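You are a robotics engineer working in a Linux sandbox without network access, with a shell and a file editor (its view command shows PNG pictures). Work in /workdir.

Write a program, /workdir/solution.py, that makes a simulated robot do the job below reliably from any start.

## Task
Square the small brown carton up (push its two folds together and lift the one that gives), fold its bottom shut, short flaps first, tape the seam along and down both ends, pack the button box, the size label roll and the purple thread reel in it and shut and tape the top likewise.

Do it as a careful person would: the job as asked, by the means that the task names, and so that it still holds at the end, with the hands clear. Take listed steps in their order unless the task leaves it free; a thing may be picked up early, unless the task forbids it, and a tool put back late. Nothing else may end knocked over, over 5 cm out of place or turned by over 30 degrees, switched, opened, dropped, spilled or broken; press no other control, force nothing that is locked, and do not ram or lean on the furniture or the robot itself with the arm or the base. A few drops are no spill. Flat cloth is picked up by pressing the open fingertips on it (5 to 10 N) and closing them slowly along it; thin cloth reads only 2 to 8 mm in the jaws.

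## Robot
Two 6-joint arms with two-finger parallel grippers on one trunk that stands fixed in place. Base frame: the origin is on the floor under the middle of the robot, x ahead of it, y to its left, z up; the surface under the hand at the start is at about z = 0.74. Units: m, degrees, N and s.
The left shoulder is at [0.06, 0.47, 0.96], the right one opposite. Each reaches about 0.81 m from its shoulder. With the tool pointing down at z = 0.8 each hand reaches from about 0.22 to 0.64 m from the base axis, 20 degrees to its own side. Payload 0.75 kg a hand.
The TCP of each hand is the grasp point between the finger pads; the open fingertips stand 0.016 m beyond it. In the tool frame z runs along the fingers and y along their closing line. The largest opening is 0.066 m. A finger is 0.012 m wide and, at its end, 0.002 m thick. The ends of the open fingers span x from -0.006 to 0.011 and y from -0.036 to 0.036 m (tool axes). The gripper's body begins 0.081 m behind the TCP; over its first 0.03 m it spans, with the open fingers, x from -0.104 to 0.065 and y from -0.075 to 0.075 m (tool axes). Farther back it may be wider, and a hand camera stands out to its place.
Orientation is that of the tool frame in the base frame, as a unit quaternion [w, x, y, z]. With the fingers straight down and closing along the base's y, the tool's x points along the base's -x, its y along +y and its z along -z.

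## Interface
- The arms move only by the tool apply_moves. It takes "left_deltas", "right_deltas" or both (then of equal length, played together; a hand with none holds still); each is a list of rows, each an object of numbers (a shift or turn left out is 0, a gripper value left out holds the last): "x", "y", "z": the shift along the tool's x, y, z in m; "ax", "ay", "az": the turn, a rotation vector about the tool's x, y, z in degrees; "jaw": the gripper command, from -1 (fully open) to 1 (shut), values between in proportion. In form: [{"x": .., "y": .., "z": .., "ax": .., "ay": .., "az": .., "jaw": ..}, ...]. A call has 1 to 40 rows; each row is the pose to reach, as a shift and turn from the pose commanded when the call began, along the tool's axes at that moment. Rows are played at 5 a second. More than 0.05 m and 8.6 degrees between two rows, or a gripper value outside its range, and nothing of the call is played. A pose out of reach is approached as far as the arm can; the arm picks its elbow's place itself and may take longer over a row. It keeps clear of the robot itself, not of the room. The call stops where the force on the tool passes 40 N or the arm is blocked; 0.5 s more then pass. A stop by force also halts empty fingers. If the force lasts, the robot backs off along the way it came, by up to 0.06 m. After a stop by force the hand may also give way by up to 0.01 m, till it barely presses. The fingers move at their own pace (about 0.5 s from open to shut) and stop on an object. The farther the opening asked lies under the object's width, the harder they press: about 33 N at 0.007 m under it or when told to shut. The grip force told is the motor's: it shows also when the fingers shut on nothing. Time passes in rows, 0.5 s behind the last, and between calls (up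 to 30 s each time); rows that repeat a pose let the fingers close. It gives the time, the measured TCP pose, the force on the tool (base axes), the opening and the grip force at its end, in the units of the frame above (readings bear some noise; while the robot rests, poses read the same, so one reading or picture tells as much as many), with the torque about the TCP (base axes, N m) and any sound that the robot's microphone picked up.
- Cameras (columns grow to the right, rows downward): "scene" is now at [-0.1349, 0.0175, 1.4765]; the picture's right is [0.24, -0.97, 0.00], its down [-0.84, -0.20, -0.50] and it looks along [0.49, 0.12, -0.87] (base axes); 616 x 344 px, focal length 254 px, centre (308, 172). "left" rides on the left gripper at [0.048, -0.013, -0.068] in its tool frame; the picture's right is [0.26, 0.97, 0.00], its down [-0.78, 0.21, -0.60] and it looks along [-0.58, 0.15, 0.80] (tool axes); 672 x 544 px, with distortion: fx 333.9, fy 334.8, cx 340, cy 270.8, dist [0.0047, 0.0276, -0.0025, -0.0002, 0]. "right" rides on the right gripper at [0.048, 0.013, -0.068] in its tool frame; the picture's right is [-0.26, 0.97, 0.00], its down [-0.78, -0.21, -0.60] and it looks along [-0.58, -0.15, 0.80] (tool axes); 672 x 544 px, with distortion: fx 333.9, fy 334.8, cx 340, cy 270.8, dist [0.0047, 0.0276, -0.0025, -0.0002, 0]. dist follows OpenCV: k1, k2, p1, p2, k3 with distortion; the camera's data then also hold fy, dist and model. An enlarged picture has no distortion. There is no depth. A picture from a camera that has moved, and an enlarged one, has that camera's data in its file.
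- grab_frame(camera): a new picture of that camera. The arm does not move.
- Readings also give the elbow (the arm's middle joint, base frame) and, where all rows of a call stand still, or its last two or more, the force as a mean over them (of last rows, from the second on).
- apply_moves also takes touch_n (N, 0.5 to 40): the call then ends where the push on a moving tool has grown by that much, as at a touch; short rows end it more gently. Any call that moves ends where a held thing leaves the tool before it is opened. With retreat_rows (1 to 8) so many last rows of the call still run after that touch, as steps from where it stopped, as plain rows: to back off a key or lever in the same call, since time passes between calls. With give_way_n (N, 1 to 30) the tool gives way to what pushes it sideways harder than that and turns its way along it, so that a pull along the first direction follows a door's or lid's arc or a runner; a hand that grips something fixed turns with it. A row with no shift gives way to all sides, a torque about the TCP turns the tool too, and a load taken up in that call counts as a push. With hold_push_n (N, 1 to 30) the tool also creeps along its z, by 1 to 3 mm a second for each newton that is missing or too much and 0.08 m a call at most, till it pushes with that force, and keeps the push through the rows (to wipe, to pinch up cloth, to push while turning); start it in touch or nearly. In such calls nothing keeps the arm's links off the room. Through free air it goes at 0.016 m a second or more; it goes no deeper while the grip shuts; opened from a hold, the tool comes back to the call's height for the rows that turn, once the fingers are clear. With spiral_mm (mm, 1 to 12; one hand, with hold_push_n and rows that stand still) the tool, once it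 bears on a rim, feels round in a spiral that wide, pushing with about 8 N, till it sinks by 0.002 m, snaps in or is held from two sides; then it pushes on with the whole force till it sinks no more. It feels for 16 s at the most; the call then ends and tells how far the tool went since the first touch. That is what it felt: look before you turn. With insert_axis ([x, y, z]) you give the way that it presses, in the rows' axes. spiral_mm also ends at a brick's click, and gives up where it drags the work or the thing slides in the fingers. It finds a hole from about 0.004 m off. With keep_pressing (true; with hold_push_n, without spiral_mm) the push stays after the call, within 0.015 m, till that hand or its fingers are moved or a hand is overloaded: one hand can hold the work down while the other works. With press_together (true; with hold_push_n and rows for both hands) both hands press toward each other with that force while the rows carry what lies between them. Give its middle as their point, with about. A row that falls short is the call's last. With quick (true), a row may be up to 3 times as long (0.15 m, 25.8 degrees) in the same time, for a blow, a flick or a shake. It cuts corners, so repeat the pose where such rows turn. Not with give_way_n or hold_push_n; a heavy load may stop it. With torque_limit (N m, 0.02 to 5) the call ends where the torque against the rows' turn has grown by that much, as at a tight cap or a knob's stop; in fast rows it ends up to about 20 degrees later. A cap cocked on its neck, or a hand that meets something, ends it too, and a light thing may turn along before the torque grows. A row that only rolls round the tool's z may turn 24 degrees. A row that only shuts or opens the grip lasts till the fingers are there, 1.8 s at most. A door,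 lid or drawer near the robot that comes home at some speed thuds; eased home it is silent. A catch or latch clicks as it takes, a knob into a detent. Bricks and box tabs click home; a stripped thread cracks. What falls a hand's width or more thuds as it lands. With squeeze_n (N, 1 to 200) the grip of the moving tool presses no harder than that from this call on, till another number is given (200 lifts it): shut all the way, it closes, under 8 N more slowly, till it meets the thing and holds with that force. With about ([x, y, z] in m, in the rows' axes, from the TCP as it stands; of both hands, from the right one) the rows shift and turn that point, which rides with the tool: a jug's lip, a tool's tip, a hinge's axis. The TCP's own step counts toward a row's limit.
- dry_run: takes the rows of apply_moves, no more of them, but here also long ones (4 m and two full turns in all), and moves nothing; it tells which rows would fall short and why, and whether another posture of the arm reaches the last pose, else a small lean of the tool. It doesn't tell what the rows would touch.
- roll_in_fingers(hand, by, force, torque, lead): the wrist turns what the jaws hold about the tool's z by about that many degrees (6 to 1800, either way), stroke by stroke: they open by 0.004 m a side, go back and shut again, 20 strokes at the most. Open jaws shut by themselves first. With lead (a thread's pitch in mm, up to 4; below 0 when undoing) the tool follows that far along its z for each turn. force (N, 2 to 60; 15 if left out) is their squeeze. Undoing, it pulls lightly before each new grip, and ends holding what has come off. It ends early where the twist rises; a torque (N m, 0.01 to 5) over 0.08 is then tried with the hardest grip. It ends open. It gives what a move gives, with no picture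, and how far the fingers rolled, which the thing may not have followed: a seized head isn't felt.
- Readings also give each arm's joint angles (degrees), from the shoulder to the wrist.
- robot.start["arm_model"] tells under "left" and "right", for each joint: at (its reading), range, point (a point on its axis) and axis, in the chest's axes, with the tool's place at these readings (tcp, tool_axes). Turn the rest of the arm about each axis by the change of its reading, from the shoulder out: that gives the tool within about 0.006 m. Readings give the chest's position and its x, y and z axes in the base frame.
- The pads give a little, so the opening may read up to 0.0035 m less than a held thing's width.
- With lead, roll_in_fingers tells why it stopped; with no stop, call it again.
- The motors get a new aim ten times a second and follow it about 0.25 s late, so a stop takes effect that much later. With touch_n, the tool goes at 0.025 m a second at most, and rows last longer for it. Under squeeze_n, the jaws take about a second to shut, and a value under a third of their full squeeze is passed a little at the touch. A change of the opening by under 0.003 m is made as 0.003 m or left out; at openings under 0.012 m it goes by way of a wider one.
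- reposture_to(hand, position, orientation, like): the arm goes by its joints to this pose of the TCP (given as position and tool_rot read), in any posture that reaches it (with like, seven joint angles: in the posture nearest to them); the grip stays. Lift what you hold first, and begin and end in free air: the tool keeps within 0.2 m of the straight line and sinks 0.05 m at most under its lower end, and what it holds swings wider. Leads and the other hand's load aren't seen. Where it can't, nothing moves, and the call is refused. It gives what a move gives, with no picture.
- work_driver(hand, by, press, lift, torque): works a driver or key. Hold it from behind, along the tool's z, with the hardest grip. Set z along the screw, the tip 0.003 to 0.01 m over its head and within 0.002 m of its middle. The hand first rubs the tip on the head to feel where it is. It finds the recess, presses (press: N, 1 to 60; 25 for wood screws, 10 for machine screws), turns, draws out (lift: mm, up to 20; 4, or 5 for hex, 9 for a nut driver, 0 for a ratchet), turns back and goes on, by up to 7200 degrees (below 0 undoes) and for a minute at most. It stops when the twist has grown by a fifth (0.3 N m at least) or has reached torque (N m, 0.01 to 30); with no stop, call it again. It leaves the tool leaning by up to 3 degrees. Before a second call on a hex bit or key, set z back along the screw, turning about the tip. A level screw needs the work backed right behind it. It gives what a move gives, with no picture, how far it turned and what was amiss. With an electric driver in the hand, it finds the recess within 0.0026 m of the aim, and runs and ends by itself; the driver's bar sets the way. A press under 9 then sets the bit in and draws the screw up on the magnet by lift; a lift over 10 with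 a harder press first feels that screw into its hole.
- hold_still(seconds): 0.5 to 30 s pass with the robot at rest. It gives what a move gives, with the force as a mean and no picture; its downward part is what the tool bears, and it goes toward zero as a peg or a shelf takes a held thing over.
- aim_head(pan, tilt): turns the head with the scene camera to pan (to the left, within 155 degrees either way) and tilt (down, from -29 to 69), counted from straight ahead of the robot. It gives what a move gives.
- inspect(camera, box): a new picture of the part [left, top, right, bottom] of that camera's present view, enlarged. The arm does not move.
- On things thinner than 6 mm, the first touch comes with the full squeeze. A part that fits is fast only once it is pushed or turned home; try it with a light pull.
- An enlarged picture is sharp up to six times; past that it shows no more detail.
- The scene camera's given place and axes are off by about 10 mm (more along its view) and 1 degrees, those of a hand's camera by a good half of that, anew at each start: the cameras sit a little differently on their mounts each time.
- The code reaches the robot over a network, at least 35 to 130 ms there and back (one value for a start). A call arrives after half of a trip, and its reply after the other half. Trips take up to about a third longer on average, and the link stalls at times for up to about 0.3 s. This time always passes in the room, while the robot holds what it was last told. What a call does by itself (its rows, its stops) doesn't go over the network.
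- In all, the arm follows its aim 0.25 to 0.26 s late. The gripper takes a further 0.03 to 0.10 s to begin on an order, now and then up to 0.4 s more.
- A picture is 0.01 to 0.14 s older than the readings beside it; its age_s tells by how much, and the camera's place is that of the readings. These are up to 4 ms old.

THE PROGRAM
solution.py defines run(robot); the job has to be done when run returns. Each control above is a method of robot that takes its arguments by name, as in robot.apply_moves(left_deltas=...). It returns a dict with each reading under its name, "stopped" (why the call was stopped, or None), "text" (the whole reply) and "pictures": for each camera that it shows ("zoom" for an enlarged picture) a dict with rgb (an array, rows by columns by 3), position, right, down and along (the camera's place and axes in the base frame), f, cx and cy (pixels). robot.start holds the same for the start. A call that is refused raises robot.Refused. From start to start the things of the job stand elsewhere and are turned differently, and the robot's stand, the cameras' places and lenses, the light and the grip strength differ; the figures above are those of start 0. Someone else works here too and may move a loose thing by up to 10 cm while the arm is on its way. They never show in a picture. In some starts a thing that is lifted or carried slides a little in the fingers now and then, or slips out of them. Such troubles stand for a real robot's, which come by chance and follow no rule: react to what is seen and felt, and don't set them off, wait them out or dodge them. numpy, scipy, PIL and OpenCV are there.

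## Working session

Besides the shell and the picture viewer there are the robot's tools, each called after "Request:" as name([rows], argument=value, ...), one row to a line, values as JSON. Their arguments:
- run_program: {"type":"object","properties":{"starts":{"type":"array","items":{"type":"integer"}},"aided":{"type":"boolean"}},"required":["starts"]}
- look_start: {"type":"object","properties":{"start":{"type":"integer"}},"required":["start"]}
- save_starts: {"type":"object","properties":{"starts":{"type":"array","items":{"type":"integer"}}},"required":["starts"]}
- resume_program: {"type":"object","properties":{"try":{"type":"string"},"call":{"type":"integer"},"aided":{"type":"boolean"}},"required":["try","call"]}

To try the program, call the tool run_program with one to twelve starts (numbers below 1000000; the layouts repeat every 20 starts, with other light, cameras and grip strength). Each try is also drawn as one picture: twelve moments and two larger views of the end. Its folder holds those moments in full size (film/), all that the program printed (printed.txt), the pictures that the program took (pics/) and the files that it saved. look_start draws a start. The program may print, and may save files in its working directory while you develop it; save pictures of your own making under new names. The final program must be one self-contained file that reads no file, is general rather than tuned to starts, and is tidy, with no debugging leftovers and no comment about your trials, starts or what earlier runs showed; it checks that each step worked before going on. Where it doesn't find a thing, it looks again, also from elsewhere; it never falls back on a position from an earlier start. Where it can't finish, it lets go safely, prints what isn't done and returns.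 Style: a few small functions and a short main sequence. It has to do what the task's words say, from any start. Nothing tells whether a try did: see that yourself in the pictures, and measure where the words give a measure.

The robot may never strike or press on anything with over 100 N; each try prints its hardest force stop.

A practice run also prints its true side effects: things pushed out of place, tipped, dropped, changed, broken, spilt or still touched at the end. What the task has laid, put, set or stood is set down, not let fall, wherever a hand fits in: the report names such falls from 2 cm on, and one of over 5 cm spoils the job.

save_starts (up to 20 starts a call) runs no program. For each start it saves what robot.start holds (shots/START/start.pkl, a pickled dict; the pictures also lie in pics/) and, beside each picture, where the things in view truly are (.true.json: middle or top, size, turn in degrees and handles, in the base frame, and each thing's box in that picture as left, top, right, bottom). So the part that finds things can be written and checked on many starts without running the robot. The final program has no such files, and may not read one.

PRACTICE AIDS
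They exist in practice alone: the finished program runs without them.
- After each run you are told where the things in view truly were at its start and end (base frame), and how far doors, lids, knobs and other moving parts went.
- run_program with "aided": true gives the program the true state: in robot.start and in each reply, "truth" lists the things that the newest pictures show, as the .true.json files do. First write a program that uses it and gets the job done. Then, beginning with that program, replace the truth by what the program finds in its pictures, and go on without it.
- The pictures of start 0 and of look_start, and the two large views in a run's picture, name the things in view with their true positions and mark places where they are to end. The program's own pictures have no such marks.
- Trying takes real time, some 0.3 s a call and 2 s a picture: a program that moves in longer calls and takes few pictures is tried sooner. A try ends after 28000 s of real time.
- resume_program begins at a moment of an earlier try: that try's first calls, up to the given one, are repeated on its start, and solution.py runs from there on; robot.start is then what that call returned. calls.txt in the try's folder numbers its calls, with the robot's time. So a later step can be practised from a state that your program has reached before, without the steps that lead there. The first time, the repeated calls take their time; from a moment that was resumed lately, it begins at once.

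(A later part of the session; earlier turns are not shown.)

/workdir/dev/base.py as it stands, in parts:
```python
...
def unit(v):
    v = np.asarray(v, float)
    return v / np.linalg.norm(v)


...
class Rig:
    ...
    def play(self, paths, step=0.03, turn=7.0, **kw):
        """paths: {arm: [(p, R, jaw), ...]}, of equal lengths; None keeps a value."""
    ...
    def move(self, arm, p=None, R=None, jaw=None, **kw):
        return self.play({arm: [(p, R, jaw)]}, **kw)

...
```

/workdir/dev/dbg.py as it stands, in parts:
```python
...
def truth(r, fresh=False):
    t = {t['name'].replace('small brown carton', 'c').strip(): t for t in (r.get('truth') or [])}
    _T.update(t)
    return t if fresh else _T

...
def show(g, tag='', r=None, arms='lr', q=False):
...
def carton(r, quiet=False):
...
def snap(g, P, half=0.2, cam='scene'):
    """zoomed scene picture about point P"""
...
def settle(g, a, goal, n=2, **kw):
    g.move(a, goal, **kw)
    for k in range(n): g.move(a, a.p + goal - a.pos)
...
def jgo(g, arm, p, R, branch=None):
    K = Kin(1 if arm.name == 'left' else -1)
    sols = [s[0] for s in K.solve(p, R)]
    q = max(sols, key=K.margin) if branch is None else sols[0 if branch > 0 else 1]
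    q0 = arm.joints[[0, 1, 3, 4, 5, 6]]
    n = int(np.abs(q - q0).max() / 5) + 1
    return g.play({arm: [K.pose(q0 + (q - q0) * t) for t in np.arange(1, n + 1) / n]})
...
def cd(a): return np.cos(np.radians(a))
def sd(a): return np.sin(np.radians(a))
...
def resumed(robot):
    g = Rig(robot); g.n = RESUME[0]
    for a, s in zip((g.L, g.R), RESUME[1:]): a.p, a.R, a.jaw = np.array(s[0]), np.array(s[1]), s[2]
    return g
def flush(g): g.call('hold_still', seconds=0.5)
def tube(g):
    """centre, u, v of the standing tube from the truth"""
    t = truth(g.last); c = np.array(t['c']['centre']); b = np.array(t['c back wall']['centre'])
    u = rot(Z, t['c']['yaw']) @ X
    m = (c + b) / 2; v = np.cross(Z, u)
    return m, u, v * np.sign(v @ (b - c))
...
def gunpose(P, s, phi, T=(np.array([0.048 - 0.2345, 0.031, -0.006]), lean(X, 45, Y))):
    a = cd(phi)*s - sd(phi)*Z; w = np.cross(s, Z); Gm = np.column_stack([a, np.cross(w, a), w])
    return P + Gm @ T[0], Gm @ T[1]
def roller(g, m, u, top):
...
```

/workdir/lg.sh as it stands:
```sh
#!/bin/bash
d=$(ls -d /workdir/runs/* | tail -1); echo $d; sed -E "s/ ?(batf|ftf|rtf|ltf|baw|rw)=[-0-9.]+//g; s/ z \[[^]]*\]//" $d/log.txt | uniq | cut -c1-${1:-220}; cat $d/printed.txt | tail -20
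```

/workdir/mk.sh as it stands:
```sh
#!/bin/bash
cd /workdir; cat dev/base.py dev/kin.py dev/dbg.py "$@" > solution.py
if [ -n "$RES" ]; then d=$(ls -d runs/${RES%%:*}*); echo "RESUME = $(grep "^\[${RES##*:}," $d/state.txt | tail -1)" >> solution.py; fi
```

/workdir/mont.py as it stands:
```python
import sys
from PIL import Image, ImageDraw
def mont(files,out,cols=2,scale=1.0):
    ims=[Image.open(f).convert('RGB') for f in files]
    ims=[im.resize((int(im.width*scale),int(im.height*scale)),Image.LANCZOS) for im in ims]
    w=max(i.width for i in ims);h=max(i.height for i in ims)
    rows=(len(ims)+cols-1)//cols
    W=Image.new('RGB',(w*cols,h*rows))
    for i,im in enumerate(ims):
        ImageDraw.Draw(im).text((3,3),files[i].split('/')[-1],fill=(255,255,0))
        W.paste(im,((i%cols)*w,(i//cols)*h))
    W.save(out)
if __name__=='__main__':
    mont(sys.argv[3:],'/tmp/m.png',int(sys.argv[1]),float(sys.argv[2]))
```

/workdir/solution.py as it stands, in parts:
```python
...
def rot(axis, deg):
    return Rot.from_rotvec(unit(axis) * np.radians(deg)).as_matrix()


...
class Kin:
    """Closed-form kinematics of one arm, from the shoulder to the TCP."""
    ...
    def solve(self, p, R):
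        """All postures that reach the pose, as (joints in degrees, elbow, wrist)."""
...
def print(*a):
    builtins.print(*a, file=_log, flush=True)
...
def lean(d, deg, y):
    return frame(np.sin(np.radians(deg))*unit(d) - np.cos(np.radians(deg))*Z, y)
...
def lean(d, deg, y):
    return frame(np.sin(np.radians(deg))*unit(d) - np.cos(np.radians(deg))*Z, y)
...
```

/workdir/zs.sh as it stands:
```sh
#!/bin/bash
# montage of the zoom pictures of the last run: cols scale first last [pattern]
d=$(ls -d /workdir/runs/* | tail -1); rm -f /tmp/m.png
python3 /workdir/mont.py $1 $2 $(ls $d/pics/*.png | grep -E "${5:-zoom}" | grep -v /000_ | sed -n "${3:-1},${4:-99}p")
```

```bash
cd /workdir && for f in e13 e14 e17 e21 e23 e22 e24 e25; do echo "#### $f"; cat dev/$f.py; done; cat fake.py; ls runs | tail -5; nproc; free -g
```

```text
#### e13

def run(robot):
    g = Rig(robot)
    g.call('aim_head', pan=-20, tilt=50)
    c = np.array([0.477, -0.115, 0.74]); u = rot(Z, -90) @ X; v = np.cross(Z, u)
    RL = rot(v, -20) @ lean(v, 38, v)
    def hand(tip, e, gap=0.066):
        R = rot(v, -e) @ frame(-cd(30)*u + sd(30)*v, Z)
        return tcp(tip, R) + gap/2*R[:, 1], R
    tl = tcp(c + 0.010*u - 0.114*v, RL); tr, RR = hand(c + 0.240*u - 0.01*v, 60)
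    b = branch(g.R, [(tr, RR), hand(c + 0.2*u + 0.1*Z, 30), hand(c + 0.2*u + 0.2*Z, 0)])
    jgo(g, g.R, tr + 0.1*Z, RR, b); g.jump(g.L, tl + 0.1*Z, RL)
    g.play({g.L: [(tl + 0.03*Z - 0.020*v, RL, 1)], g.R: [(tr + 0.025*Z, RR, -1)]})
    for a in (g.L, g.R):
        r = g.move(a, a.p - 0.04*Z, step=0.003, touch_n=12)
    show(g, 'touch', q=True); print(tr)
    z0 = g.L.pos[2]
    goal = np.array([*(tl - 0.012*v)[:2], z0 + 0.010])
    settle(g, g.L, goal)
    g.move(g.L, g.L.p + 0.020*v - 0.006*Z, step=0.003)
    g.move(g.L, g.L.p + 0.004*v - 0.016*Z, step=0.003); show(g, 'pinned', arms='l')
    snap(g, c, 0.25)
    g.move(g.R, g.R.p - 0.030*u + 0.001*Z, step=0.004); show(g, 'in'); t = carton(g.last)
    c, u, v = cpose(g)
    hinge = c + 0.095*u - 0.02*v
    def at(a):
        return hand(hinge + np.interp(a, [0, 60], [0.112, 0.092])*(cd(a)*u + sd(a)*Z), np.interp(a, [5, 30], [60, 30]))
    for a0, a1 in ((0, 25), (25, 60)):
        g.play({g.R: [at(a) for a in np.linspace(a0, a1, 2 + abs(a1 - a0)//3)]}); show(g, 'arc %d' % a1, arms='r'); snap(g, c + 0.06*u + 0.05*Z, 0.25)
    g.play({g.R: [hand(hinge + 0.1*(cd(a)*u + sd(a)*Z), 30) for a in np.linspace(60, 16, 14)]}); show(g, 'down', arms='r'); snap(g, c + 0.06*u + 0.05*Z, 0.25)
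    g.move(g.L, g.L.pos + 0.010*Z - 0.01*v, step=0.005); g.move(g.L, g.L.p + 0.1*Z - 0.03*v); g.move(g.L, g.L.p + 0.15*Z - 0.2*u, jaw=-1); carton(g.last)
    c, u, v = cpose(g); fold = c - 0.095*u
    g.play({g.R: [hand(fold + 0.288*(cd(a)*u + sd(a)*Z), 28) for a in np.linspace(6, 26, 10)]}); show(g, 'plank', arms='r'); snap(g, c + 0.06*u + 0.05*Z, 0.25)
    tip = fold + 0.288*(cd(26)*u + sd(26)*Z)
    g.play({g.R: [(*hand(tip, 28, w), 1 - w/0.033) for w in np.linspace(0.06, 0.0, 8)]}); show(g, 'pinch', arms='r'); snap(g, c + 0.06*u + 0.05*Z, 0.25)
    p, R = hand(c + 0.2*u + 0.2*Z, 0, 0)
    g.move(g.R, p, R, step=0.015, turn=4); show(g, 'level', arms='r', q=True); snap(g, c + 0.06*u + 0.15*Z, 0.3)
    R = rot(u, -90) @ R
    g.move(g.R, p, R, turn=6); show(g, 'rolled', arms='r', q=True); snap(g, c + 0.06*u + 0.15*Z, 0.3)
    flush(g)
    t = truth(g.last); c = np.array(t['c']['centre']); u = rot(Z, t['c']['yaw']) @ X; v = np.cross(Z, u)
    p = g.R.p + (0.854 + 0.003 - c[2])*Z + 0.03*u
    g.move(g.R, p, step=0.01); show(g, 'stood', arms='r', q=True); snap(g, c, 0.3)
    c = np.array(t['c']['centre']); fold = c - 0.095*u + 0.003*v; fold[2] = 0.854
    RL = lean(u, 60, -v); tl = tcp(fold + 0.015*u, RL)
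    b = branch(g.L, [(tl, RL), (tl + 0.08*u, RL)])
    jgo(g, g.L, tl - 0.04*u + 0.05*Z, RL, b); settle(g, g.L, tl - 0.04*u); g.look('left'); settle(g, g.L, tl, 1, step=0.01); show(g, 'around', q=True)
    g.play({g.L: [(None, None, 0.55)], g.R: [(None, None, 0.55)]}); show(g, 'notch'); snap(g, c + 0.06*u, 0.3); g.look('left'); flush(g)
    for k in range(6):
        g.play({g.L: [(g.L.p + 0.012*u,)], g.R: [(g.R.p - 0.012*u,)]}, step=0.003); show(g, 'push'); snap(g, c + 0.06*u, 0.3)
    flush(g)
#### e14

def run(robot):
    g = resumed(robot)
    snap(g, [0.47, -0.15, 0.85], 0.3)
    t = truth(g.last); c = np.array(t['c']['centre']); u = rot(Z, t['c']['yaw']) @ X; v = np.cross(Z, u)
    g.move(g.R, g.R.p - 0.008*Z, step=0.003); show(g, 'down', arms='r'); carton(g.last)
    g.play({g.R: [(None, None, j) for j in np.linspace(0.7, -1, 10)]}); carton(g.last)
    g.move(g.R, g.R.p + 0.05*u + 0.01*Z, step=0.01); show(g, 'free', arms='r'); snap(g, c + 0.06*u, 0.3)
    c = np.array(t['c']['centre']); u = rot(Z, t['c']['yaw']) @ X; v = np.cross(Z, u); th = t['c left wall']['now']
    A = c - 0.097*u + 0.002*v; B = c + 0.095*u + 0.131*(cd(th)*u + sd(th)*v); A[2] = B[2] = 0.854
    d = unit(B - A); n = np.cross(Z, d)
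    def pusher(P, s):
        h = cd(45)*s*d + sd(45)*n
        R = frame(cd(25)*h - sd(25)*Z, np.cross(Z, h))
        out = unit(R[:, 1] * (R[:, 1] @ (s*d)))
        return P + 0.009*R[:, 2] - 0.012*out, R
    (pl, RL), (pr, RR) = pusher(A, 1), pusher(B, -1)
    print(RL[:, 0], RR[:, 0])
    bl = branch(g.L, [(pl, RL), (pl + 0.04*d, RL)]); br = branch(g.R, [(pr, RR), (pr - 0.14*d, RR)])
    g.move(g.R, g.R.p + 0.06*Z, jaw=1)
    jgo(g, g.R, pr + 0.03*d + 0.06*Z, RR, br); jgo(g, g.L, pl - 0.03*d + 0.06*Z, RL, bl)
    g.play({g.L: [(pl - 0.02*d, None, 1)], g.R: [(pr + 0.02*d, None, 1)]}); show(g, 'beside', q=True); snap(g, c + 0.06*u, 0.3)
    for k in range(9):
        g.play({g.L: [(g.L.p + (0.02 if k < 2 else 0.004)*d,)], g.R: [(g.R.p - 0.02*d,)]}, step=0.003); show(g, 'push'); snap(g, c + 0.06*u, 0.3)
    flush(g)
#### e17

def run(robot):
    g = resumed(robot)
    P = [0.45, -0.15, 0.85]
    snap(g, P, 0.3)
    d = unit(g.R.pos - g.L.pos)
    for k in range(3):
        g.call('hold_still', seconds=10); show(g, 'hold'); carton(g.last)
    pl, pr = g.L.p, g.R.p
    def release():
        g.play({g.L: [(pl - 0.035*d,)], g.R: [(pr + 0.085*d,)]}, step=0.005); show(g, 'release'); carton(g.last)
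        for k in range(3):
            g.call('hold_still', seconds=8); carton(g.last)
        snap(g, P, 0.3)
    release()
    for e in (0.012, 0.03):
        g.play({g.L: [(pl,)], g.R: [(pr - e*d,)]}, step=0.005); show(g, 'push'); snap(g, P, 0.3)
        g.call('hold_still', seconds=10); carton(g.last)
        release()
    flush(g)
#### e21

def run(robot):
    g = resumed(robot)
    P = [0.43, -0.1, 0.9]; snap(g, P, 0.3)
    short_flap(g, 'right'); short_flap(g, 'left')
    g.move(g.R, g.R.p + [0.05, -0.2, 0]); snap(g, P, 0.3)
    flush(g)
#### e23

def run(robot):
    g = resumed(robot)
    P = [0.41, -0.18, 0.9]; snap(g, P, 0.3); a = g.R
    for wall, w1, hold in (('left', 0.032, 0.5), ('left', 0.032, 30), ('left', 0.02, 0.5), ('right', 0.032, 30), ('right', 0.02, 0.5)):
        t = truth(g.last); m, u, v = tube(g)
        H = np.array(t['c %s wall' % wall]['centre']); H[2] = m[2] + 0.044
        n = u * np.sign(u @ (m - H)); k = np.cross(n, Z); k *= np.sign(k @ (H - kin(a).shoulder)); H = H + 0.015*k
        R = frame(-Z, np.sign(np.cross(Z, k) @ n)*n); C = H + 0.012*n + 0.016*Z
        g.move(a, C + 0.09*Z, R, -1); settle(g, a, C + 0.04*Z, 1); settle(g, a, C - 0.034*Z, 1, step=0.008)
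        g.play({a: [(None, None, 1 - w/0.033) for w in np.linspace(0.06, w1, 6)]}); g.call('hold_still', seconds=hold); show(g, 'crease %s %s' % (wall, hold), arms='r'); carton(g.last)
        g.play({a: [(None, None, 1 - w/0.033) for w in np.linspace(w1 + 0.004, 0.05, 6)]}); carton(g.last)
        g.move(a, a.p + 0.07*Z, step=0.004); g.move(a, a.p + 0.06*Z); g.call('hold_still', seconds=3); snap(g, P, 0.3)
    flush(g)
#### e22

def run(robot):
    g = resumed(robot)
    P = [0.41, -0.18, 0.9]; snap(g, P, 0.3)
    m, u, v = tube(g)
    N = {g.L: -v, g.R: v}
    hl = rot(Z, -92) @ X
    RR = {g.L: frame(cd(24)*hl - sd(24)*Z, np.cross(hl, Z)), g.R: frame(cd(50)*v - sd(50)*Z, -np.cross(v, Z))}
    for a in RR:
        if RR[a][2, 0] > 0: RR[a] = RR[a] @ rot(Z, 180)
    def at(a, th, r=0.05, load=0):
        n = N[a]; h = m - 0.066*n + 0.048*Z
        return tcp(h + r*(cd(th)*Z + sd(th)*n) + 0.005*(sd(th)*Z - cd(th)*n) - load*Z, RR[a]), RR[a], 1
    g.move(g.R, g.R.p + [-0.05, -0.15, 0.02])
    for a in (g.R, g.L):
        p, R, _ = at(a, -25); b = branch(a, [at(a, th) for th in (-25, 0, 90)])
        g.move(a, jaw=1); jgo(g, a, p + 0.06*Z - 0.02*N[a], R, b); settle(g, a, p, 1)
    off = {a: a.p - at(a, -25)[0] for a in N}
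    show(g, 'ready', q=True); snap(g, m + 0.05*Z, 0.25)
    def arc(t0, t1):
        g.play({a: [(at(a, th)[0] + off[a], at(a, th)[1]) for th in np.linspace(t0, t1, 2 + abs(t1 - t0)//6)] for a in N})
        show(g, 'arc %d' % t1); snap(g, m + 0.05*Z, 0.25)
    for t0, t1 in ((-25, 15), (15, 35), (35, 60), (60, 85), (85, 105)):
        arc(t0, t1)
    g.call('hold_still', seconds=20); carton(g.last)
    g.play({a: [(a.p + 0.08*Z,)] for a in N}, step=0.01); snap(g, m + 0.05*Z, 0.25)
    flush(g)
#### e24

def run(robot):
    g = resumed(robot)
    P = [0.40, -0.17, 0.9]; snap(g, P, 0.3)
    m, u, v = tube(g); top = m[2] + 0.05
    g.move(g.R, g.R.p + [0, -0.12, 0.03])
    RL = g.L.R; tl = tcp(m - 0.04*u - 0.035*v + 0.053*Z, RL)
    g.move(g.L, g.L.p + 0.02*Z); settle(g, g.L, tl + 0.06*Z, 1)
    for k in range(2):
        g.move(g.L, g.L.p - 0.04*Z, step=0.004); show(g, 'bars', arms='l'); snap(g, P, 0.25)
    G = rot(Z, 10); H = np.array([0.526, -0.456, 0.769]) + G @ [-0.0935, -0.018, 0]
    R0 = lean(G[:, 0], 45, G[:, 1]); p0 = H + G @ [0.048, 0, -0.006]
    g.move(g.R, jaw=-1); jgo(g, g.R, p0 + 0.14*Z, R0); g.move(g.R, p0 + 0.04*Z); settle(g, g.R, p0, step=0.01); show(g, 'at', q=True, arms='r')
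    g.move(g.R, jaw=1); g.move(g.R, g.R.p + 0.25*Z, step=0.015)
    m, u, v = tube(g); c = m + 0.05*Z
    b = 1
    jgo(g, g.R, *gunpose(c + 0.135*u + 0.08*Z, u, 80), b); show(g, 'turned', q=True, arms='r'); snap(g, c + 0.05*u + 0.05*Z, 0.3); roller(g, m, u, top)
    g.move(g.R, *gunpose(c + 0.135*u - 0.045*Z, u, 92), step=0.01); show(g, 'beside', q=True, arms='r'); snap(g, c + 0.05*u + 0.05*Z, 0.3); roller(g, m, u, top)
    flush(g)
#### e25

def run(robot):
    g = resumed(robot)
    P = [0.42, -0.18, 0.9]; snap(g, P, 0.3)
    m, u, v = tube(g); top = m[2] + 0.05; c = m + 0.05*Z
    g.move(g.L, g.L.p - 0.025*Z, step=0.004); show(g, 'bars', arms='l'); carton(g.last)
    off = -0.013*u + 0.013*v + 0.015*Z
    def go(tag, *pts, **kw):
        g.play({g.R: [gunpose(c + s*u + z*Z + off, u, ph) for s, z, ph in pts]}, step=0.004, **kw); show(g, tag, arms='r'); snap(g, P, 0.2); roller(g, m, u, top)
    go('touch', (0.112, -0.05, 95))
    go('press', (0.092, -0.05, 95))
    go('up', (0.092, -0.01, 95))
    go('corner', (0.092, 0.005, 93), (0.08, 0.01, 90), (0.07, 0.003, 85))
    go('top', (0.01, 0.003, 70))
    g.look('left')
    go('lift', (0.01, 0.05, 70)); snap(g, P, 0.1)
    flush(g)
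"""kinematic stand-in: python3 fake.py RUN CALL | python3 fake.py shot N ; catches errors and reach trouble of solution.py"""
import sys, glob, pickle, os, runpy, numpy as np
os.makedirs('/tmp/fake', exist_ok=True); os.chdir('/tmp/fake')
S = runpy.run_path('/workdir/solution.py')
Kin, mat_of, quat_of, Rot = S['Kin'], S['mat_of'], S['quat_of'], S['Rot']
shot = pickle.load(open('/workdir/shots/%s/start.pkl' % (sys.argv[2] if sys.argv[1] == 'shot' else 6), 'rb'))
if sys.argv[1] == 'shot':
    st = shot
    import json
    st['truth'] = json.load(open(glob.glob('/workdir/shots/%s/pics/*scene*.true.json' % sys.argv[2])[0]))['things']
else:
    f = open(glob.glob('/workdir/runs/%s*/reads.pkl' % sys.argv[1])[0], 'rb'); last = None
    while True:
        try: x = pickle.load(f)
        except EOFError: break
        if x[0] <= int(sys.argv[2]) + 2: T = x[2]
        if x[0] == int(sys.argv[2]): last = x
    st = last[1]; T = dict(T); T.update({t['name'].replace('small brown carton', 'c').strip(): t for t in st.get('truth') or []}); st['truth'] = list(T.values()); st['pictures'] = shot['pictures']
class Robot:
    class Refused(Exception): pass
    start = st
    def __init__(s):
        s.s = dict(st); s.n = 0
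        R = S.get('RESUME'); s.cmd = {h: (np.array(R[i + 1][0]), np.array(R[i + 1][1])) if R else (np.array(st[h + '_position']), mat_of(st[h + '_tool_rot'])) for i, h in enumerate(('left', 'right'))}
    def put(s, h, p, R, free=False, like=None):
        K = Kin(1 if h == 'left' else -1); q0 = np.array(like or s.s[h + '_joint angles'])[[0, 1, 3, 4, 5, 6]]
        sols = [x[0] for x in K.solve(p, R)]
        s.cmd[h] = (p, R); s.s[h + '_position'], s.s[h + '_tool_rot'] = list(p), quat_of(R)
        if not sols: return 'reach'
        if not free: sols = [q0 + (q - q0 + 180) % 360 - 180 for q in sols]
        q = min(sols, key=lambda q: np.abs(q - q0).sum())
        s.s[h + '_joint angles'] = [q[0], q[1], 0, *q[2:]]
        if K.margin(q) < 0: return 'limit %s' % np.round(q)
    def reply(s): s.n += 1; return dict(s.s, text='', stopped=None, pictures={k: shot['pictures']['scene'] for k in ('scene', 'left', 'right', 'zoom')})
    def apply_moves(s, **kw):
        for h in ('left', 'right'):
            p0, R0 = s.cmd[h]; bad = []
            for i, r in enumerate(kw.get(h + '_deltas', [])):
                e = s.put(h, p0 + R0 @ [r.get(k, 0) for k in 'xyz'], R0 @ Rot.from_rotvec(np.radians([r.get('a' + k, 0) for k in 'xyz'])).as_matrix())
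                if 'jaw' in r: s.s[h + '_width'] = 0.033 * (1 - r['jaw'])
                if e: bad.append((i, e))
            if bad: print('call +%d %s rows %d:' % (s.n + 1, h, i + 1), bad[0], len(bad), np.round(s.cmd[h][0], 3))
        return s.reply()
    def reposture_to(s, hand, position, orientation, like=None):
        e = s.put(hand, np.array(position), mat_of(orientation), True, like)
        if e: print('jump', e)
        return s.reply()
    def __getattr__(s, k): return lambda **kw: s.reply()
r = Robot(); S['run'](r); print('ok', r.n, 'calls')
if len(sys.argv) > 3: print(open('log.txt').read())
035_start6
036_start6
037_start6
038_start6
039_start6
2
               total        used        free      shared  buff/cache   available
Mem:               3           0           3           0           0           3
Swap:              0           0           0
```

View /workdir/start0/pics/000_scene.png

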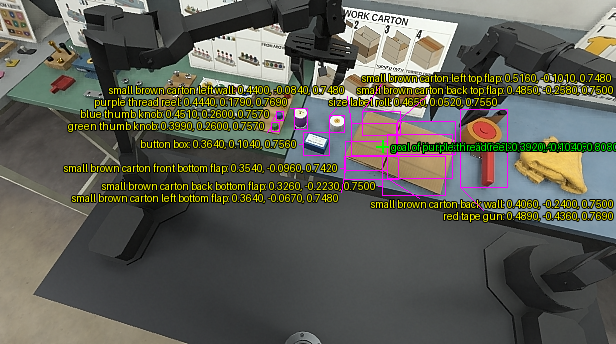

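```bash
cd /workdir && ./lg.sh 200; tail -25 runs/039_start6/calls.txt | cut -c1-150; ./zs.sh 3 0.5
```

```text
/workdir/runs/039_start6
     carton [0.356, -0.233, 0.854] yaw -18.0 tilt 90;babof=80.8 fbof=82.6 lbof=92.7 lw=87.0 rbof=89.4
#233 bars |L 339 -168 917 e 3 -6 40 F -3 5 15 w0 r -4 0 0
     carton [0.355, -0.238, 0.854] yaw -18.0 tilt 90;babof=87.3 fbof=90.4 lbof=92.7 lw=87.0 rbof=90.0
#234 touch |R 530 -204 1034 e 6 -6 -18 F 15 3 -4 w21
     carton [0.355, -0.238, 0.854] yaw -18.0 tilt 90;babof=87.3 fbof=90.4 lbof=92.7 lw=87.0 rbof=90.0
     roller read [104   4 -52] true [112  -9 -69] pitch 93 []
#236 press |R 519 -206 1038 e 14 -15 -14 F 18 3 -3 w22
     carton [0.355, -0.238, 0.854] yaw -18.0 tilt 90;babof=87.3 fbof=90.4 lbof=92.7 lw=87.0 rbof=90.1
     roller read [ 97   0 -49] true [110 -11 -68] pitch 90 []
#238 up |R 517 -206 1070 e 11 -15 -22 F 6 -2 -11 w22
    heard: rip
     carton [0.355, -0.238, 0.854] yaw -18.0 tilt 90;babof=87.4 fbof=90.4 lbof=92.7 lw=87.0 rbof=90.1
     roller read [ 95  -3 -17] true [111 -12 -36] pitch 90 []
#240 corner |R 470 -190 1099 e 17 -16 -11 F 16 2 -1 w23
    heard: rip
     carton [0.352, -0.239, 0.854] yaw -17.0 tilt 90;babof=87.5 fbof=90.4 lbof=92.7 lw=87.0 rbof=90.1
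     roller read [81 -1  7] true [109 -10  -8] pitch 76 []
#242 top |R 352 -141 1105 e 3 -1 -3 F 7 4 4 w23
    heard: rip
     carton [0.355, -0.233, 0.854] yaw -10.0 tilt 90;babof=90.2 fbof=90.4 lbof=92.7 lw=87.0 rbof=90.6
     roller read [ 2 11 16] true [40  2 12] pitch 59 []
#245 lift |R 348 -143 1142 e -2 -2 -13 F -4 -4 -10 w22
     carton [0.355, -0.233, 0.854] yaw -10.0 tilt 90;babof=90.1 fbof=90.4 lbof=92.7 lw=87.0 rbof=90.6
     roller read [-6  5 52] true [13 -4 40] pitch 66 []
     carton [0.355, -0.233, 0.854] yaw -10.0 tilt 90;babof=90.1 fbof=90.4 lbof=92.7 lw=87.0 rbof=90.6
224 467.4 s apply_moves
225 468.6 s apply_moves
226 472.7 s apply_moves
227 479.9 s apply_moves
228 480.1 s inspect
229 483.5 s apply_moves
230 483.6 s inspect
231 483.7 s grab_frame
232 483.8 s inspect
233 485.8 s apply_moves
234 488.0 s apply_moves
235 488.1 s inspect
236 489.8 s apply_moves
237 489.9 s inspect
238 492.6 s apply_moves
239 492.7 s inspect
240 497.0 s apply_moves
241 497.1 s inspect
242 503.3 s apply_moves
243 503.4 s inspect
244 503.5 s grab_frame
245 506.6 s apply_moves
246 506.6 s inspect
247 506.8 s inspect
248 507.9 s hold_still
```

View /tmp/m.png

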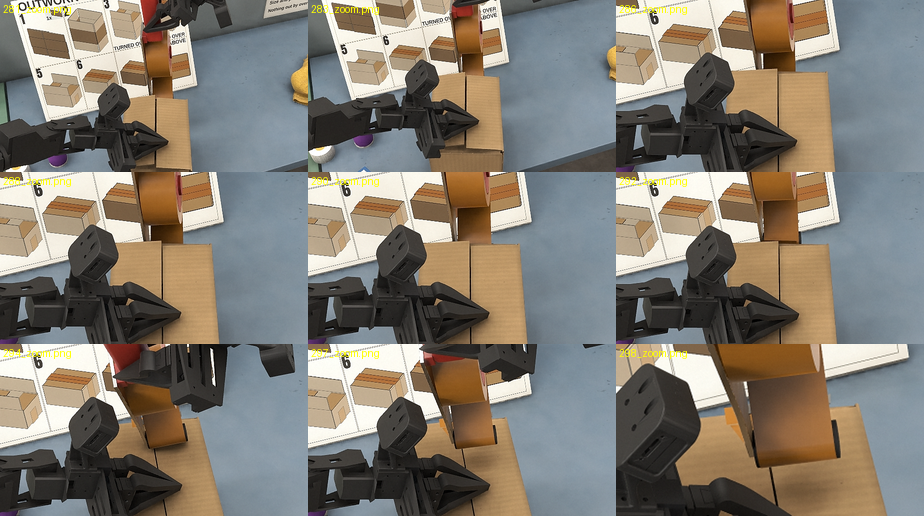

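```bash
cd /workdir && cat > dev/e26.py <<'EOF'

def run(robot):
    g = resumed(robot)
    P = [0.38, -0.17, 0.9]; snap(g, P, 0.3)
    m, u, v = tube(g); top = m[2] + 0.05; c = m + 0.05*Z
    g.move(g.L, g.L.p + 0.075*v + 0.01*Z, step=0.005); show(g, 'side', arms='l'); snap(g, P, 0.25)
    m, u, v = tube(g); top = m[2] + 0.05; c = m + 0.05*Z
    off = -0.025*u + 0.0*v + 0.005*Z
    def go(tag, *pts, **kw):
        g.play({g.R: [gunpose(c + s*u + z*Z + off, u, ph) for s, z, ph in pts]}, step=0.004, **kw); show(g, tag, arms='r', q=True); snap(g, P, 0.25); roller(g, m, u, top)
    go('top', (-0.04, 0.0, 66))
    go('top', (-0.09, 0.0, 60))
    go('over', (-0.115, 0.0, 58))
    go('down', (-0.105, -0.03, 55))
    go('down', (-0.09, -0.055, 55))
    go('tilt', (-0.09, -0.055, 70))
    go('tilt', (-0.09, -0.055, 82))
    go('away', (-0.14, -0.045, 82))
    go('away', (-0.16, 0.03, 82))
    flush(g)
EOF
RES=039:242 ./mk.sh dev/e26.py && python3 fake.py 039 242
```

```text
call +7 right rows 18: (13, 'limit [ 72. -27. 125. -26.  34. 175.]') 5 [ 0.201 -0.136  1.086]
call +9 right rows 8: (0, 'limit [ 78. -27. 126. -34.  37. 185.]') 8 [ 0.17  -0.13   1.084]
call +11 right rows 9: (0, 'limit [ 87. -27. 127. -45.  41. 198.]') 9 [ 0.171 -0.13   1.05 ]
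call +13 right rows 8: (0, 'limit [ 88. -24. 133. -55.  37. 208.]') 8 [ 0.186 -0.133  1.025]
call +15 right rows 13: (0, 'limit [ 83. -23. 136. -57.  30. 210.]') 9 [ 0.232 -0.141  1.04 ]
ok 23 calls
```

```bash
cd /workdir && sed -E "s/ ?(batf|ftf|rtf|ltf|baw|rw)=[-0-9.]+//g; s/ z \[[^]]*\]//" runs/038*/log.txt | uniq | cut -c1-160; tail -24 runs/038*/calls.txt | tr '\n' ';'; cat > /tmp/t.py <<'EOF'
import runpy, numpy as np, os
os.chdir('/tmp/fake')
S = runpy.run_path('/workdir/solution.py'); globals().update(S)
import builtins; print = builtins.print
K = Kin(-1)
G = rot(Z, 10); H = np.array([0.526, -0.456, 0.769]) + G @ [-0.0935, -0.018, 0]
for ln in (30, 40):
  for side in (-10, 0, 10):
    R0 = rot(G[:,0], side) @ lean(G[:, 0], ln, -G[:, 1]); p0 = H + G @ [0.048, 0, -0.006]
    for dz in (0, .05, .15):
        print(ln, side, dz, [np.round(s[0]) for s in K.solve(p0 + dz*Z, R0)])
u = rot(Z, -18) @ X; c = np.array([.376, -.175, .904])
T = (np.array([0.048 - 0.2345, 0.031, -0.006]), lean(X, 40, -Y))
for s, z, ph in ((.135, .08, 80), (.11, -.05, 95), (.1, .01, 90), (0, .01, 70), (-.1, .01, 60), (-.11, -.05, 55), (-.11, -.05, 80)):
    print(s, z, ph, [np.round(x[0]) for x in K.solve(*gunpose(c + s*u + z*Z, u, ph, T))])
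EOF
python3 /tmp/t.py
```

```text
     carton [0.357, -0.221, 0.854] yaw -24.0 tilt 90;babof=55.6 fbof=44.2 lbof=92.9 lw=87.0 rbof=89.4
#215 bars |L 337 -163 958 e 0 -1 16 F 1 0 5 w0
     carton [0.356, -0.226, 0.854] yaw -19.0 tilt 88;babof=53.2 fbof=53.0 lbof=92.8 lw=87.0 rbof=89.4
#217 bars |L 339 -165 927 e 2 -3 25 F 2 -1 8 w0 r -3 0 0
     carton [0.355, -0.234, 0.854] yaw -18.0 tilt 90;babof=78.6 fbof=79.6 lbof=92.8 lw=87.0 rbof=89.3
#224 at |R 485 -482 763 e 0 6 1 F -4 4 4 w66 q -8 30 133 152 29 -168
#227 turned |R 508 -210 1164 e 0 -4 -10 F -11 -5 -12 w22 q 19 11 68 31 70 121
     carton [0.356, -0.233, 0.854] yaw -18.0 tilt 90;babof=80.8 fbof=82.5 lbof=92.7 lw=87.0 rbof=89.4
     roller read [133  -8  71] true [152 -15  64] pitch 75 []
#229 beside |R 544 -218 1040 e -2 0 -5 F 2 2 0 w22 q 15 21 76 42 64 111
     carton [0.356, -0.233, 0.854] yaw -18.0 tilt 90;babof=80.8 fbof=82.6 lbof=92.7 lw=87.0 rbof=89.4
     roller read [131  -3 -49] true [148 -13 -60] pitch 87 []
208 448.5 s inspect;209 448.6 s grab_frame;210 448.7 s inspect;211 450.3 s apply_moves;212 451.1 s apply_moves;213 452.1 s apply_moves;214 453.0 s apply_moves;215 455.6 s apply_moves;216 455.7 s inspect;217 458.3 s apply_moves;218 458.4 s inspect;219 460.1 s apply_moves;220 463.0 s apply_moves;221 464.4 s apply_moves;222 465.8 s apply_moves;223 466.6 s apply_moves;224 467.4 s apply_moves;225 468.6 s apply_moves;226 472.7 s apply_moves;227 479.9 s apply_moves;228 480.1 s inspect;229 483.7 s apply_moves;230 483.8 s inspect;231 484.9 s hold_still;30 -10 0 [array([   0.,   26.,  127., -144.,    6.,  -50.]), array([  0.,  26., 127.,  36.,  -6., 130.])]
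30 -10 0.05 [array([   0.,   18.,  127.,  -42.,    5., -152.]), array([  0.,  18., 127., 138.,  -5.,  28.])]
30 -10 0.15 [array([  0.,   3., 122.,  -9.,  24., 175.]), array([  0.,   3., 122., 171., -24.,  -5.])]
30 0 0 [array([ -5.,  27., 126., 101.,   8.,  66.]), array([  -5.,   27.,  126.,  -79.,   -8., -114.])]
30 0 0.05 [array([ -5.,  18., 126.,  46.,  10., 122.]), array([  -5.,   18.,  126., -134.,  -10.,  -58.])]
30 0 0.15 [array([ -5.,   4., 121.,  16.,  27., 152.]), array([  -5.,    4.,  121., -164.,  -27.,  -28.])]
30 10 0 [array([-10.,  28., 124.,  83.,  18.,  84.]), array([-10.,  28., 124., -97., -18., -96.])]
30 10 0.05 [array([-10.,  19., 124.,  60.,  21., 108.]), array([ -10.,   19.,  124., -120.,  -21.,  -72.])]
30 10 0.15 [array([-10.,   6., 119.,  34.,  34., 138.]), array([ -10.,    6.,  119., -146.,  -34.,  -42.])]
40 -10 0 [array([  -2.,   28.,  133., -180.,   22.,  -15.]), array([ -2.,  28., 133.,   0., -22., 165.])]
40 -10 0.05 [array([  -2.,   18.,  133., -179.,   12.,  -16.]), array([ -2.,  18., 133.,   1., -12., 164.])]
40 -10 0.15 [array([ -2.,   1., 129.,  -1.,   8., 166.]), array([ -2.,   1., 129., 179.,  -8., -14.])]
40 0 0 [array([ -6.,  28., 131., 149.,  21.,  16.]), array([  -6.,   28.,  131.,  -31.,  -21., -164.])]
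40 0 0.05 [array([ -6.,  18., 132., 130.,  14.,  36.]), array([  -6.,   18.,  132.,  -50.,  -14., -144.])]
40 0 0.15 [array([ -6.,   2., 128.,  43.,  15., 125.]), array([  -6.,    2.,  128., -137.,  -15.,  -55.])]
40 10 0 [array([-11.,  29., 129., 124.,  25.,  43.]), array([ -11.,   29.,  129.,  -56.,  -25., -137.])]
40 10 0.05 [array([-11.,  20., 130., 105.,  22.,  63.]), array([ -11.,   20.,  130.,  -75.,  -22., -117.])]
40 10 0.15 [array([-11.,   4., 126.,  58.,  25., 114.]), array([ -11.,    4.,  126., -122.,  -25.,  -66.])]
0.135 0.08 80 [array([ 18.,   8.,  73.,  38.,  65., -64.]), array([  18.,    8.,   73., -142.,  -65.,  116.])]
0.11 -0.05 95 [array([ 13.,  18.,  84.,  51.,  62., -75.]), array([  13.,   18.,   84., -129.,  -62.,  105.])]
0.1 0.01 90 [array([ 16.,  10.,  83.,  46.,  62., -69.]), array([  16.,   10.,   83., -134.,  -62.,  111.])]
0 0.01 70 [array([ 42., -17., 115.,  21.,  31., -52.]), array([  42.,  -17.,  115., -159.,  -31.,  128.])]
-0.1 0.01 60 [array([ 77., -23., 124., -44.,  34.,  18.]), array([  77.,  -23.,  124.,  136.,  -34., -162.])]
-0.11 -0.05 55 [array([ 86., -17., 134., -72.,  34.,  49.]), array([  86.,  -17.,  134.,  108.,  -34., -131.])]
-0.11 -0.05 80 [array([ 54., -19., 127.,  20.,  23., -38.]), array([  54.,  -19.,  127., -160.,  -23.,  142.])]
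```

```bash
cd /workdir && cat >> dev/dbg.py <<'EOF'
TF = (np.array([0.048 - 0.2345, 0.031, -0.006]), lean(X, 40, -Y))
def roller2(g, m, u, top, T=TF):
    a = g.R; Gm = a.axes @ T[1].T; P = a.pos - Gm @ T[0]
    loc = lambda P: np.round([(P - m) @ u * 1000, (P - m) @ np.cross(Z, u) * 1000, (P[2] - top)*1000]).astype(int)
    s = 'roller read %s' % loc(P); t = truth(g.last, True).get('red tape gun'); Q = P
    if t and t.get('handles'):
        h = np.array(t['handles'][0]); e = unit(np.array(t['centre']) - h); w = unit(Gm[:, 2] - e*(e @ Gm[:, 2])); f = np.cross(w, e)
        A = cd(10.9)*e - sd(10.9)*f; Q = h + 0.2345*A - 0.031*np.cross(w, A); s += ' true %s pitch %.0f' % (loc(Q), np.degrees(np.arctan2(-A[2], A @ u)))
    print('    ', s, [k for k in truth(g.last, True) if 'tape' in k and 'gun' not in k])
    return Q
EOF
cat > dev/e26.py <<'EOF'

def run(robot):
    g = resumed(robot)
    P = [0.38, -0.17, 0.9]; snap(g, P, 0.3)
    g.move(g.L, g.L.p - 0.025*Z, step=0.004); show(g, 'bars', arms='l'); carton(g.last)
    G = rot(Z, 10); H = np.array([0.526, -0.456, 0.769]) + G @ [-0.0935, -0.018, 0]
    R0 = G @ TF[1]; p0 = H + G @ [0.048, 0, -0.006]
    g.move(g.R, jaw=-1); jgo(g, g.R, p0 + 0.14*Z, R0, 1); g.move(g.R, p0 + 0.04*Z, step=0.01); settle(g, g.R, p0, step=0.01); show(g, 'at', q=True, arms='r'); snap(g, p0, 0.2)
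    g.move(g.R, jaw=1); g.move(g.R, g.R.p + 0.25*Z, step=0.015); show(g, 'up', q=True, arms='r')
    m, u, v = tube(g); top = m[2] + 0.05; c = m + 0.05*Z
    jgo(g, g.R, *gunpose(c + 0.135*u + 0.08*Z, u, 80, TF), 1); show(g, 'turned', q=True, arms='r')
    off = np.zeros(3)
    def go(tag, *pts, **kw):
        m, u1, v1 = tube(g); c = m + 0.05*Z
        g.play({g.R: [gunpose(c + s*u1 + z*Z + off, u, ph, TF) for s, z, ph in pts]}, step=0.005, **kw); show(g, tag, arms='r'); snap(g, P, 0.25); return roller2(g, m, u1, top)
    Q = go('beside', (0.135, -0.05, 92)); off = c + 0.135*u - 0.05*Z - Q; print(off)
    go('press', (0.098, -0.05, 95))
    go('up', (0.098, -0.01, 95))
    go('corner', (0.098, 0.012, 93), (0.08, 0.012, 90), (0.06, 0.003, 85))
    go('top', (0.01, 0.003, 75))
    g.move(g.L, g.L.p + 0.075*v + 0.01*Z, step=0.005); show(g, 'side', arms='l')
    go('top', (-0.05, 0.003, 70))
    go('top', (-0.11, 0.003, 65))
    go('over', (-0.135, 0.003, 60))
    go('down', (-0.125, -0.03, 55))
    go('down', (-0.11, -0.055, 55))
    go('tilt', (-0.11, -0.055, 70))
    go('tilt', (-0.11, -0.055, 82))
    go('away', (-0.15, -0.045, 82))
    go('away', (-0.16, 0.03, 82))
    flush(g)
EOF
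RES=038:218 ./mk.sh dev/e26.py && python3 fake.py 038 218
```

```text
call +44 right rows 16: (14, 'reach') 2 [0.093 0.08  1.283]
ok 46 calls
```

Request:
resume_program(try="038_start6", call=218, aided=true)

```text
start 6: the program ran to its end; ended at 545 s after 45 calls; force stops 0; side effects: parcel back bottom is still touched; parcel front bottom is still touched; parcel gun is still touched; picture: runs/040_start6/film.png
truly, at the start (base frame, m): small brown carton middle [0.477, -0.115, 0.742], turned -90.0 degrees; button box middle [0.369, 0.05, 0.756], turned -152.0 degrees; small brown carton inside top [0.435, -0.115, 0.808], turned -90.0 degrees; size label roll middle [0.498, 0.131, 0.755], turned 73.0 degrees; purple thread reel middle [0.507, 0.04, 0.769], turned -40.0 degrees; small brown carton left bottom flap middle [0.4, -0.085, 0.748], turned to 0.0 degrees (shut 90.0, open 0.0); small brown carton front bottom flap middle [0.396, -0.115, 0.742], turned to 0.0 degrees (shut 90.0, open 0.0); small brown carton back bottom flap middle [0.396, -0.245, 0.75], turned to 0.0 degrees (shut 90.0, open 0.0); green thumb knob middle [0.449, 0.21, 0.757], turned -90.0 degrees; small brown carton left wall middle [0.477, -0.085, 0.748], turned to 2.0 degrees (shut 90.0, open 0.0); blue thumb knob middle [0.501, 0.21, 0.757], turned -90.0 degrees; tension spring middle [0.449, 0.26, 0.757], turned -90.0 degrees; small brown carton back wall middle [0.477, -0.245, 0.75], turned to 178.0 degrees (shut 90.0, open 0.0); tension spring middle [0.501, 0.26, 0.757], turned -90.0 degrees; yellow thumb knob middle [0.553, 0.21, 0.757], turned -90.0 degrees; spring peg board middle [0.527, 0.235, 0.747], turned -90.0 degrees
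truly, at the end (base frame, m): small brown carton middle [0.384, -0.184, 0.857], turned -9.0 degrees; button box middle [0.369, 0.05, 0.756], turned -152.0 degrees; small brown carton inside top [0.394, -0.114, 0.893], turned -9.0 degrees; size label roll middle [0.498, 0.131, 0.755], turned 73.0 degrees; purple thread reel middle [0.507, 0.04, 0.769], turned -40.0 degrees; small brown carton left bottom flap middle [0.334, -0.106, 0.891], turned to 92.7 degrees (shut 90.0, open 0.0); small brown carton front bottom flap middle [0.388, -0.147, 0.901], turned to 90.5 degrees (shut 90.0, open 0.0); small brown carton back bottom flap middle [0.405, -0.081, 0.897], turned to 87.7 degrees (shut 90.0, open 0.0); small brown carton left wall middle [0.303, -0.103, 0.847], turned to 87.6 degrees (shut 90.0, open 0.0); red tape gun middle [0.261, -0.128, 1.059], turned -13.0 degrees; small brown carton back wall middle [0.412, -0.054, 0.845], turned to 92.4 degrees (shut 90.0, open 0.0); small brown carton left top flap middle [0.3, -0.109, 0.77], turned to -8.0 degrees (shut 90.0, open 0.0); small brown carton front top flap middle [0.386, -0.193, 0.776], turned to -1.4 degrees (shut 90.0, open 0.0); green thumb knob middle [0.449, 0.21, 0.757], turned -90.0 degrees; blue thumb knob middle [0.501, 0.21, 0.757], turned -90.0 degrees; carton leaflet middle [0.736, -0.16, 0.873], turned -90.0 degrees
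truly, parts that move: small brown carton left bottom flap turns from 90 (shut) to 0 (open) degrees: 0 at the start, 0 to 92.9 on the way, 92.7 at the end; small brown carton front bottom flap turns from 90 (shut) to 0 (open) degrees: 0 at the start, 0 to 90.5 on the way, 90.5 at the end; small brown carton back bottom flap turns from 90 (shut) to 0 (open) degrees: 0 at the start, 0 to 88.1 on the way, 87.7 at the end; small brown carton left wall turns from 90 (shut) to 0 (open) degrees: 2 at the start, 2 to 87.6 on the way, 87.6 at the end; small brown carton back wall turns from 90 (shut) to 0 (open) degrees: 178 at the start, 92.4 to 178 on the way, 92.4 at the end; small brown carton right bottom flap turns from 90 (shut) to 0 (open) degrees: 89.4 at the start, 89.3 to 91 on the way, 90.9 at the end; small brown carton left top flap turns from 90 (shut) to 0 (open) degrees: 0 at the start, -8 to 0 on the way, -8 at the end; small brown carton right top flap turns from 90 (shut) to 0 (open) degrees: -1.1 at the start, -1.1 to -1 on the way, -1 at the end
```

```bash
cd /workdir; ./lg.sh 200; ./zs.sh 4 0.45
```

```text
/workdir/runs/040_start6
     carton [0.355, -0.234, 0.854] yaw -18.0 tilt 90;babof=78.7 fbof=79.6 lbof=92.8 lw=87.0 rbof=89.3
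#221 bars |L 340 -168 917 e 3 -6 40 F -2 3 15 w0 r -4 0 0
     carton [0.355, -0.238, 0.854] yaw -17.0 tilt 90;babof=87.4 fbof=90.4 lbof=92.8 lw=87.0 rbof=90.6
#228 at |R 486 -482 764 e 1 4 2 F -4 1 4 w66 q -7 28 131 146 21 18
     carton [0.355, -0.238, 0.854] yaw -17.0 tilt 90;babof=87.4 fbof=90.4 lbof=92.7 lw=87.0
#231 up |R 480 -483 993 e -5 2 -19 F 1 0 -10 w21 r 1 3 1 q -7 -6 119 21 34 148
#233 turned |R 508 -213 1163 e 0 -4 -10 F -11 -3 -9 w21 q 17 9 72 38 66 -65
#234 beside |R 543 -220 1036 e -2 0 -4 F 0 0 0 w21
     carton [0.355, -0.239, 0.854] yaw -17.0 tilt 90;babof=87.4 fbof=90.4 lbof=92.7 lw=87.0 rbof=90.6
     roller read [132  -3 -53] true [134  22 -63] pitch 91 []
[-0.00553757 -0.02093916  0.01270007]
#236 press |R 521 -240 1034 e 8 -7 -16 F 16 2 -4 w21
     carton [0.355, -0.239, 0.854] yaw -17.0 tilt 90;babof=87.4 fbof=90.4 lbof=92.7 lw=87.0 rbof=90.6
     roller read [108 -30 -53] true [111  -5 -63] pitch 94 []
#238 up |R 520 -242 1068 e 7 -8 -21 F 6 0 -10 w21
     carton [0.355, -0.239, 0.854] yaw -17.0 tilt 90;babof=87.4 fbof=90.4 lbof=92.7 lw=87.0 rbof=90.6
     roller read [106 -32 -18] true [112  -6 -29] pitch 93 []
#240 corner |R 460 -228 1108 e 15 -15 0 F 14 -2 3 w22
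    heard: rip
     carton [0.355, -0.238, 0.854] yaw -17.0 tilt 90;babof=88.1 fbof=90.4 lbof=92.7 lw=87.1 rbof=90.6
     roller read [ 84 -31  16] true [103  -6   7] pitch 78 []
#242 top |R 370 -191 1110 e 4 -3 2 F 7 1 3 w22
    heard: rip, rip
     carton [0.356, -0.235, 0.854] yaw -15.0 tilt 90;babof=87.2 fbof=90.5 lbof=92.7 lw=87.5 rbof=91.0
     roller read [ 19 -22  18] true [41 -2 13] pitch 67 []
#244 side |L 339 -109 912 e -20 -18 24 F 2 -12 8 w0 r -3 0 -2
#245 top |R 302 -128 1101 e 10 -10 0 F 3 -4 2 w22
    heard: rip
     carton [0.349, -0.19, 0.855] yaw -21.0 tilt 95;babof=87.3 fbof=90.5 lbof=92.7 lw=87.5
     roller read [-29 -29  13] true [-15   0  10] pitch 64 []
#247 top |R 248 -106 1093 e 27 -16 -4 F 13 -4 -1 w25 r -3 -3 -3
     carton [0.346, -0.191, 0.856] yaw -21.0 tilt 94;babof=87.3 fbof=90.5 lbof=92.7 lw=87.5
     roller read [-64 -35  11] true [-29 -11  21] pitch 49 []
#249 over |R 177 -81 1083 e -2 -4 -11 F 1 -7 -6 w21
    heard: snap
     carton [0.365, -0.191, 0.856] yaw -17.0 tilt 95;babof=87.7 fbof=90.5 lbof=92.7 lw=87.5 rbof=90.9
     roller read [-132  -30    3] true [-134  -23   -9] pitch 60 []
#251 down |R 186 -86 1050 e 0 -3 -4 F 0 0 0 w21
     carton [0.365, -0.191, 0.856] yaw -17.0 tilt 95;babof=87.7 fbof=90.5 lbof=92.7 lw=87.5 rbof=90.9
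     roller read [-123  -26  -25] true [-125  -18  -37] pitch 56 []
#253 down |R 193 -86 1026 e -7 1 -2 F -2 1 2 w21
     carton [0.365, -0.191, 0.856] yaw -17.0 tilt 95;babof=87.7 fbof=90.5 lbof=92.7 lw=87.5 rbof=90.9
     roller read [-117  -21  -49] true [-120  -14  -61] pitch 56 []
#255 tilt |R 232 -97 1036 e -13 4 -8 F -6 2 -3 w22
     carton [0.383, -0.184, 0.857] yaw -10.0 tilt 95;babof=87.7 fbof=90.5 lbof=92.7 lw=87.5 rbof=90.9
     roller read [-125  -23  -54] true [-127  -23  -66] pitch 71 []
#257 tilt |R 268 -105 1054 e -21 11 6 F -13 2 6 w22 r 2 1 1
     carton [0.384, -0.184, 0.857] yaw -9.0 tilt 95;babof=87.7 fbof=90.5 lbof=92.7 lw=87.6
     roller read [-139  -10  -39] true [-148  -20  -51] pitch 86 []
#259 away |R 251 -113 1048 e 1 -1 -10 F 6 8 -3 w22
     carton [0.384, -0.184, 0.857] yaw -9.0 tilt 95;babof=87.7 fbof=90.5 lbof=92.7 lw=87.6
     roller read [-151  -27  -45] true [-153  -25  -58] pitch 82 []
#261 away |R 241 -112 1113 e 0 -2 -19 F 2 0 -11 w21 r -3 0 0
     carton [0.384, -0.184, 0.857] yaw -9.0 tilt 95;babof=87.7 fbof=90.5 lbof=92.7 lw=87.6
     roller read [-162  -32   21] true [-162  -26    7] pitch 82 []
```

View /tmp/m.png

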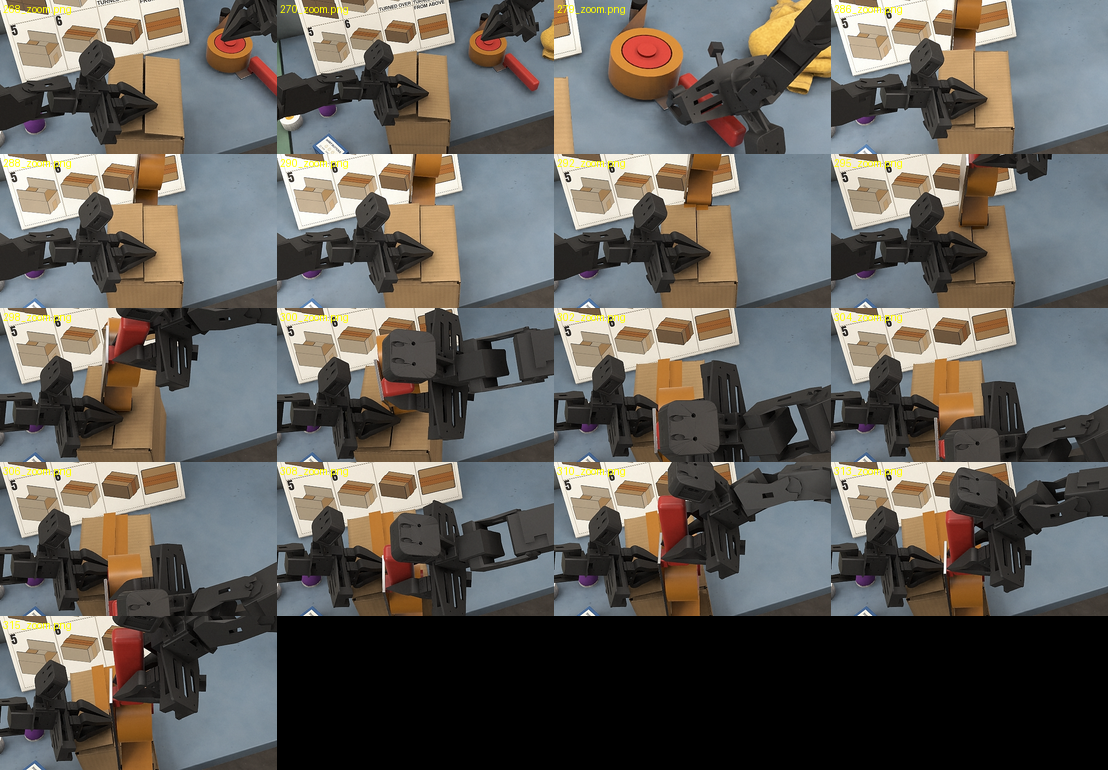

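```bash
cd /workdir && ls runs/040_start6/film | tail -5; ./zs.sh 2 0.9 9 12; python3 -c "
from PIL import Image
im=Image.open('/workdir/runs/040_start6/film.png'); print(im.size)"; grep -n -B1 -A1 snap runs/040_start6/calls.txt | head
```

```text
07_512s.png
08_540s.png
09_540s.png
10_545s.png
11_545s.png
(1280, 1000)
```

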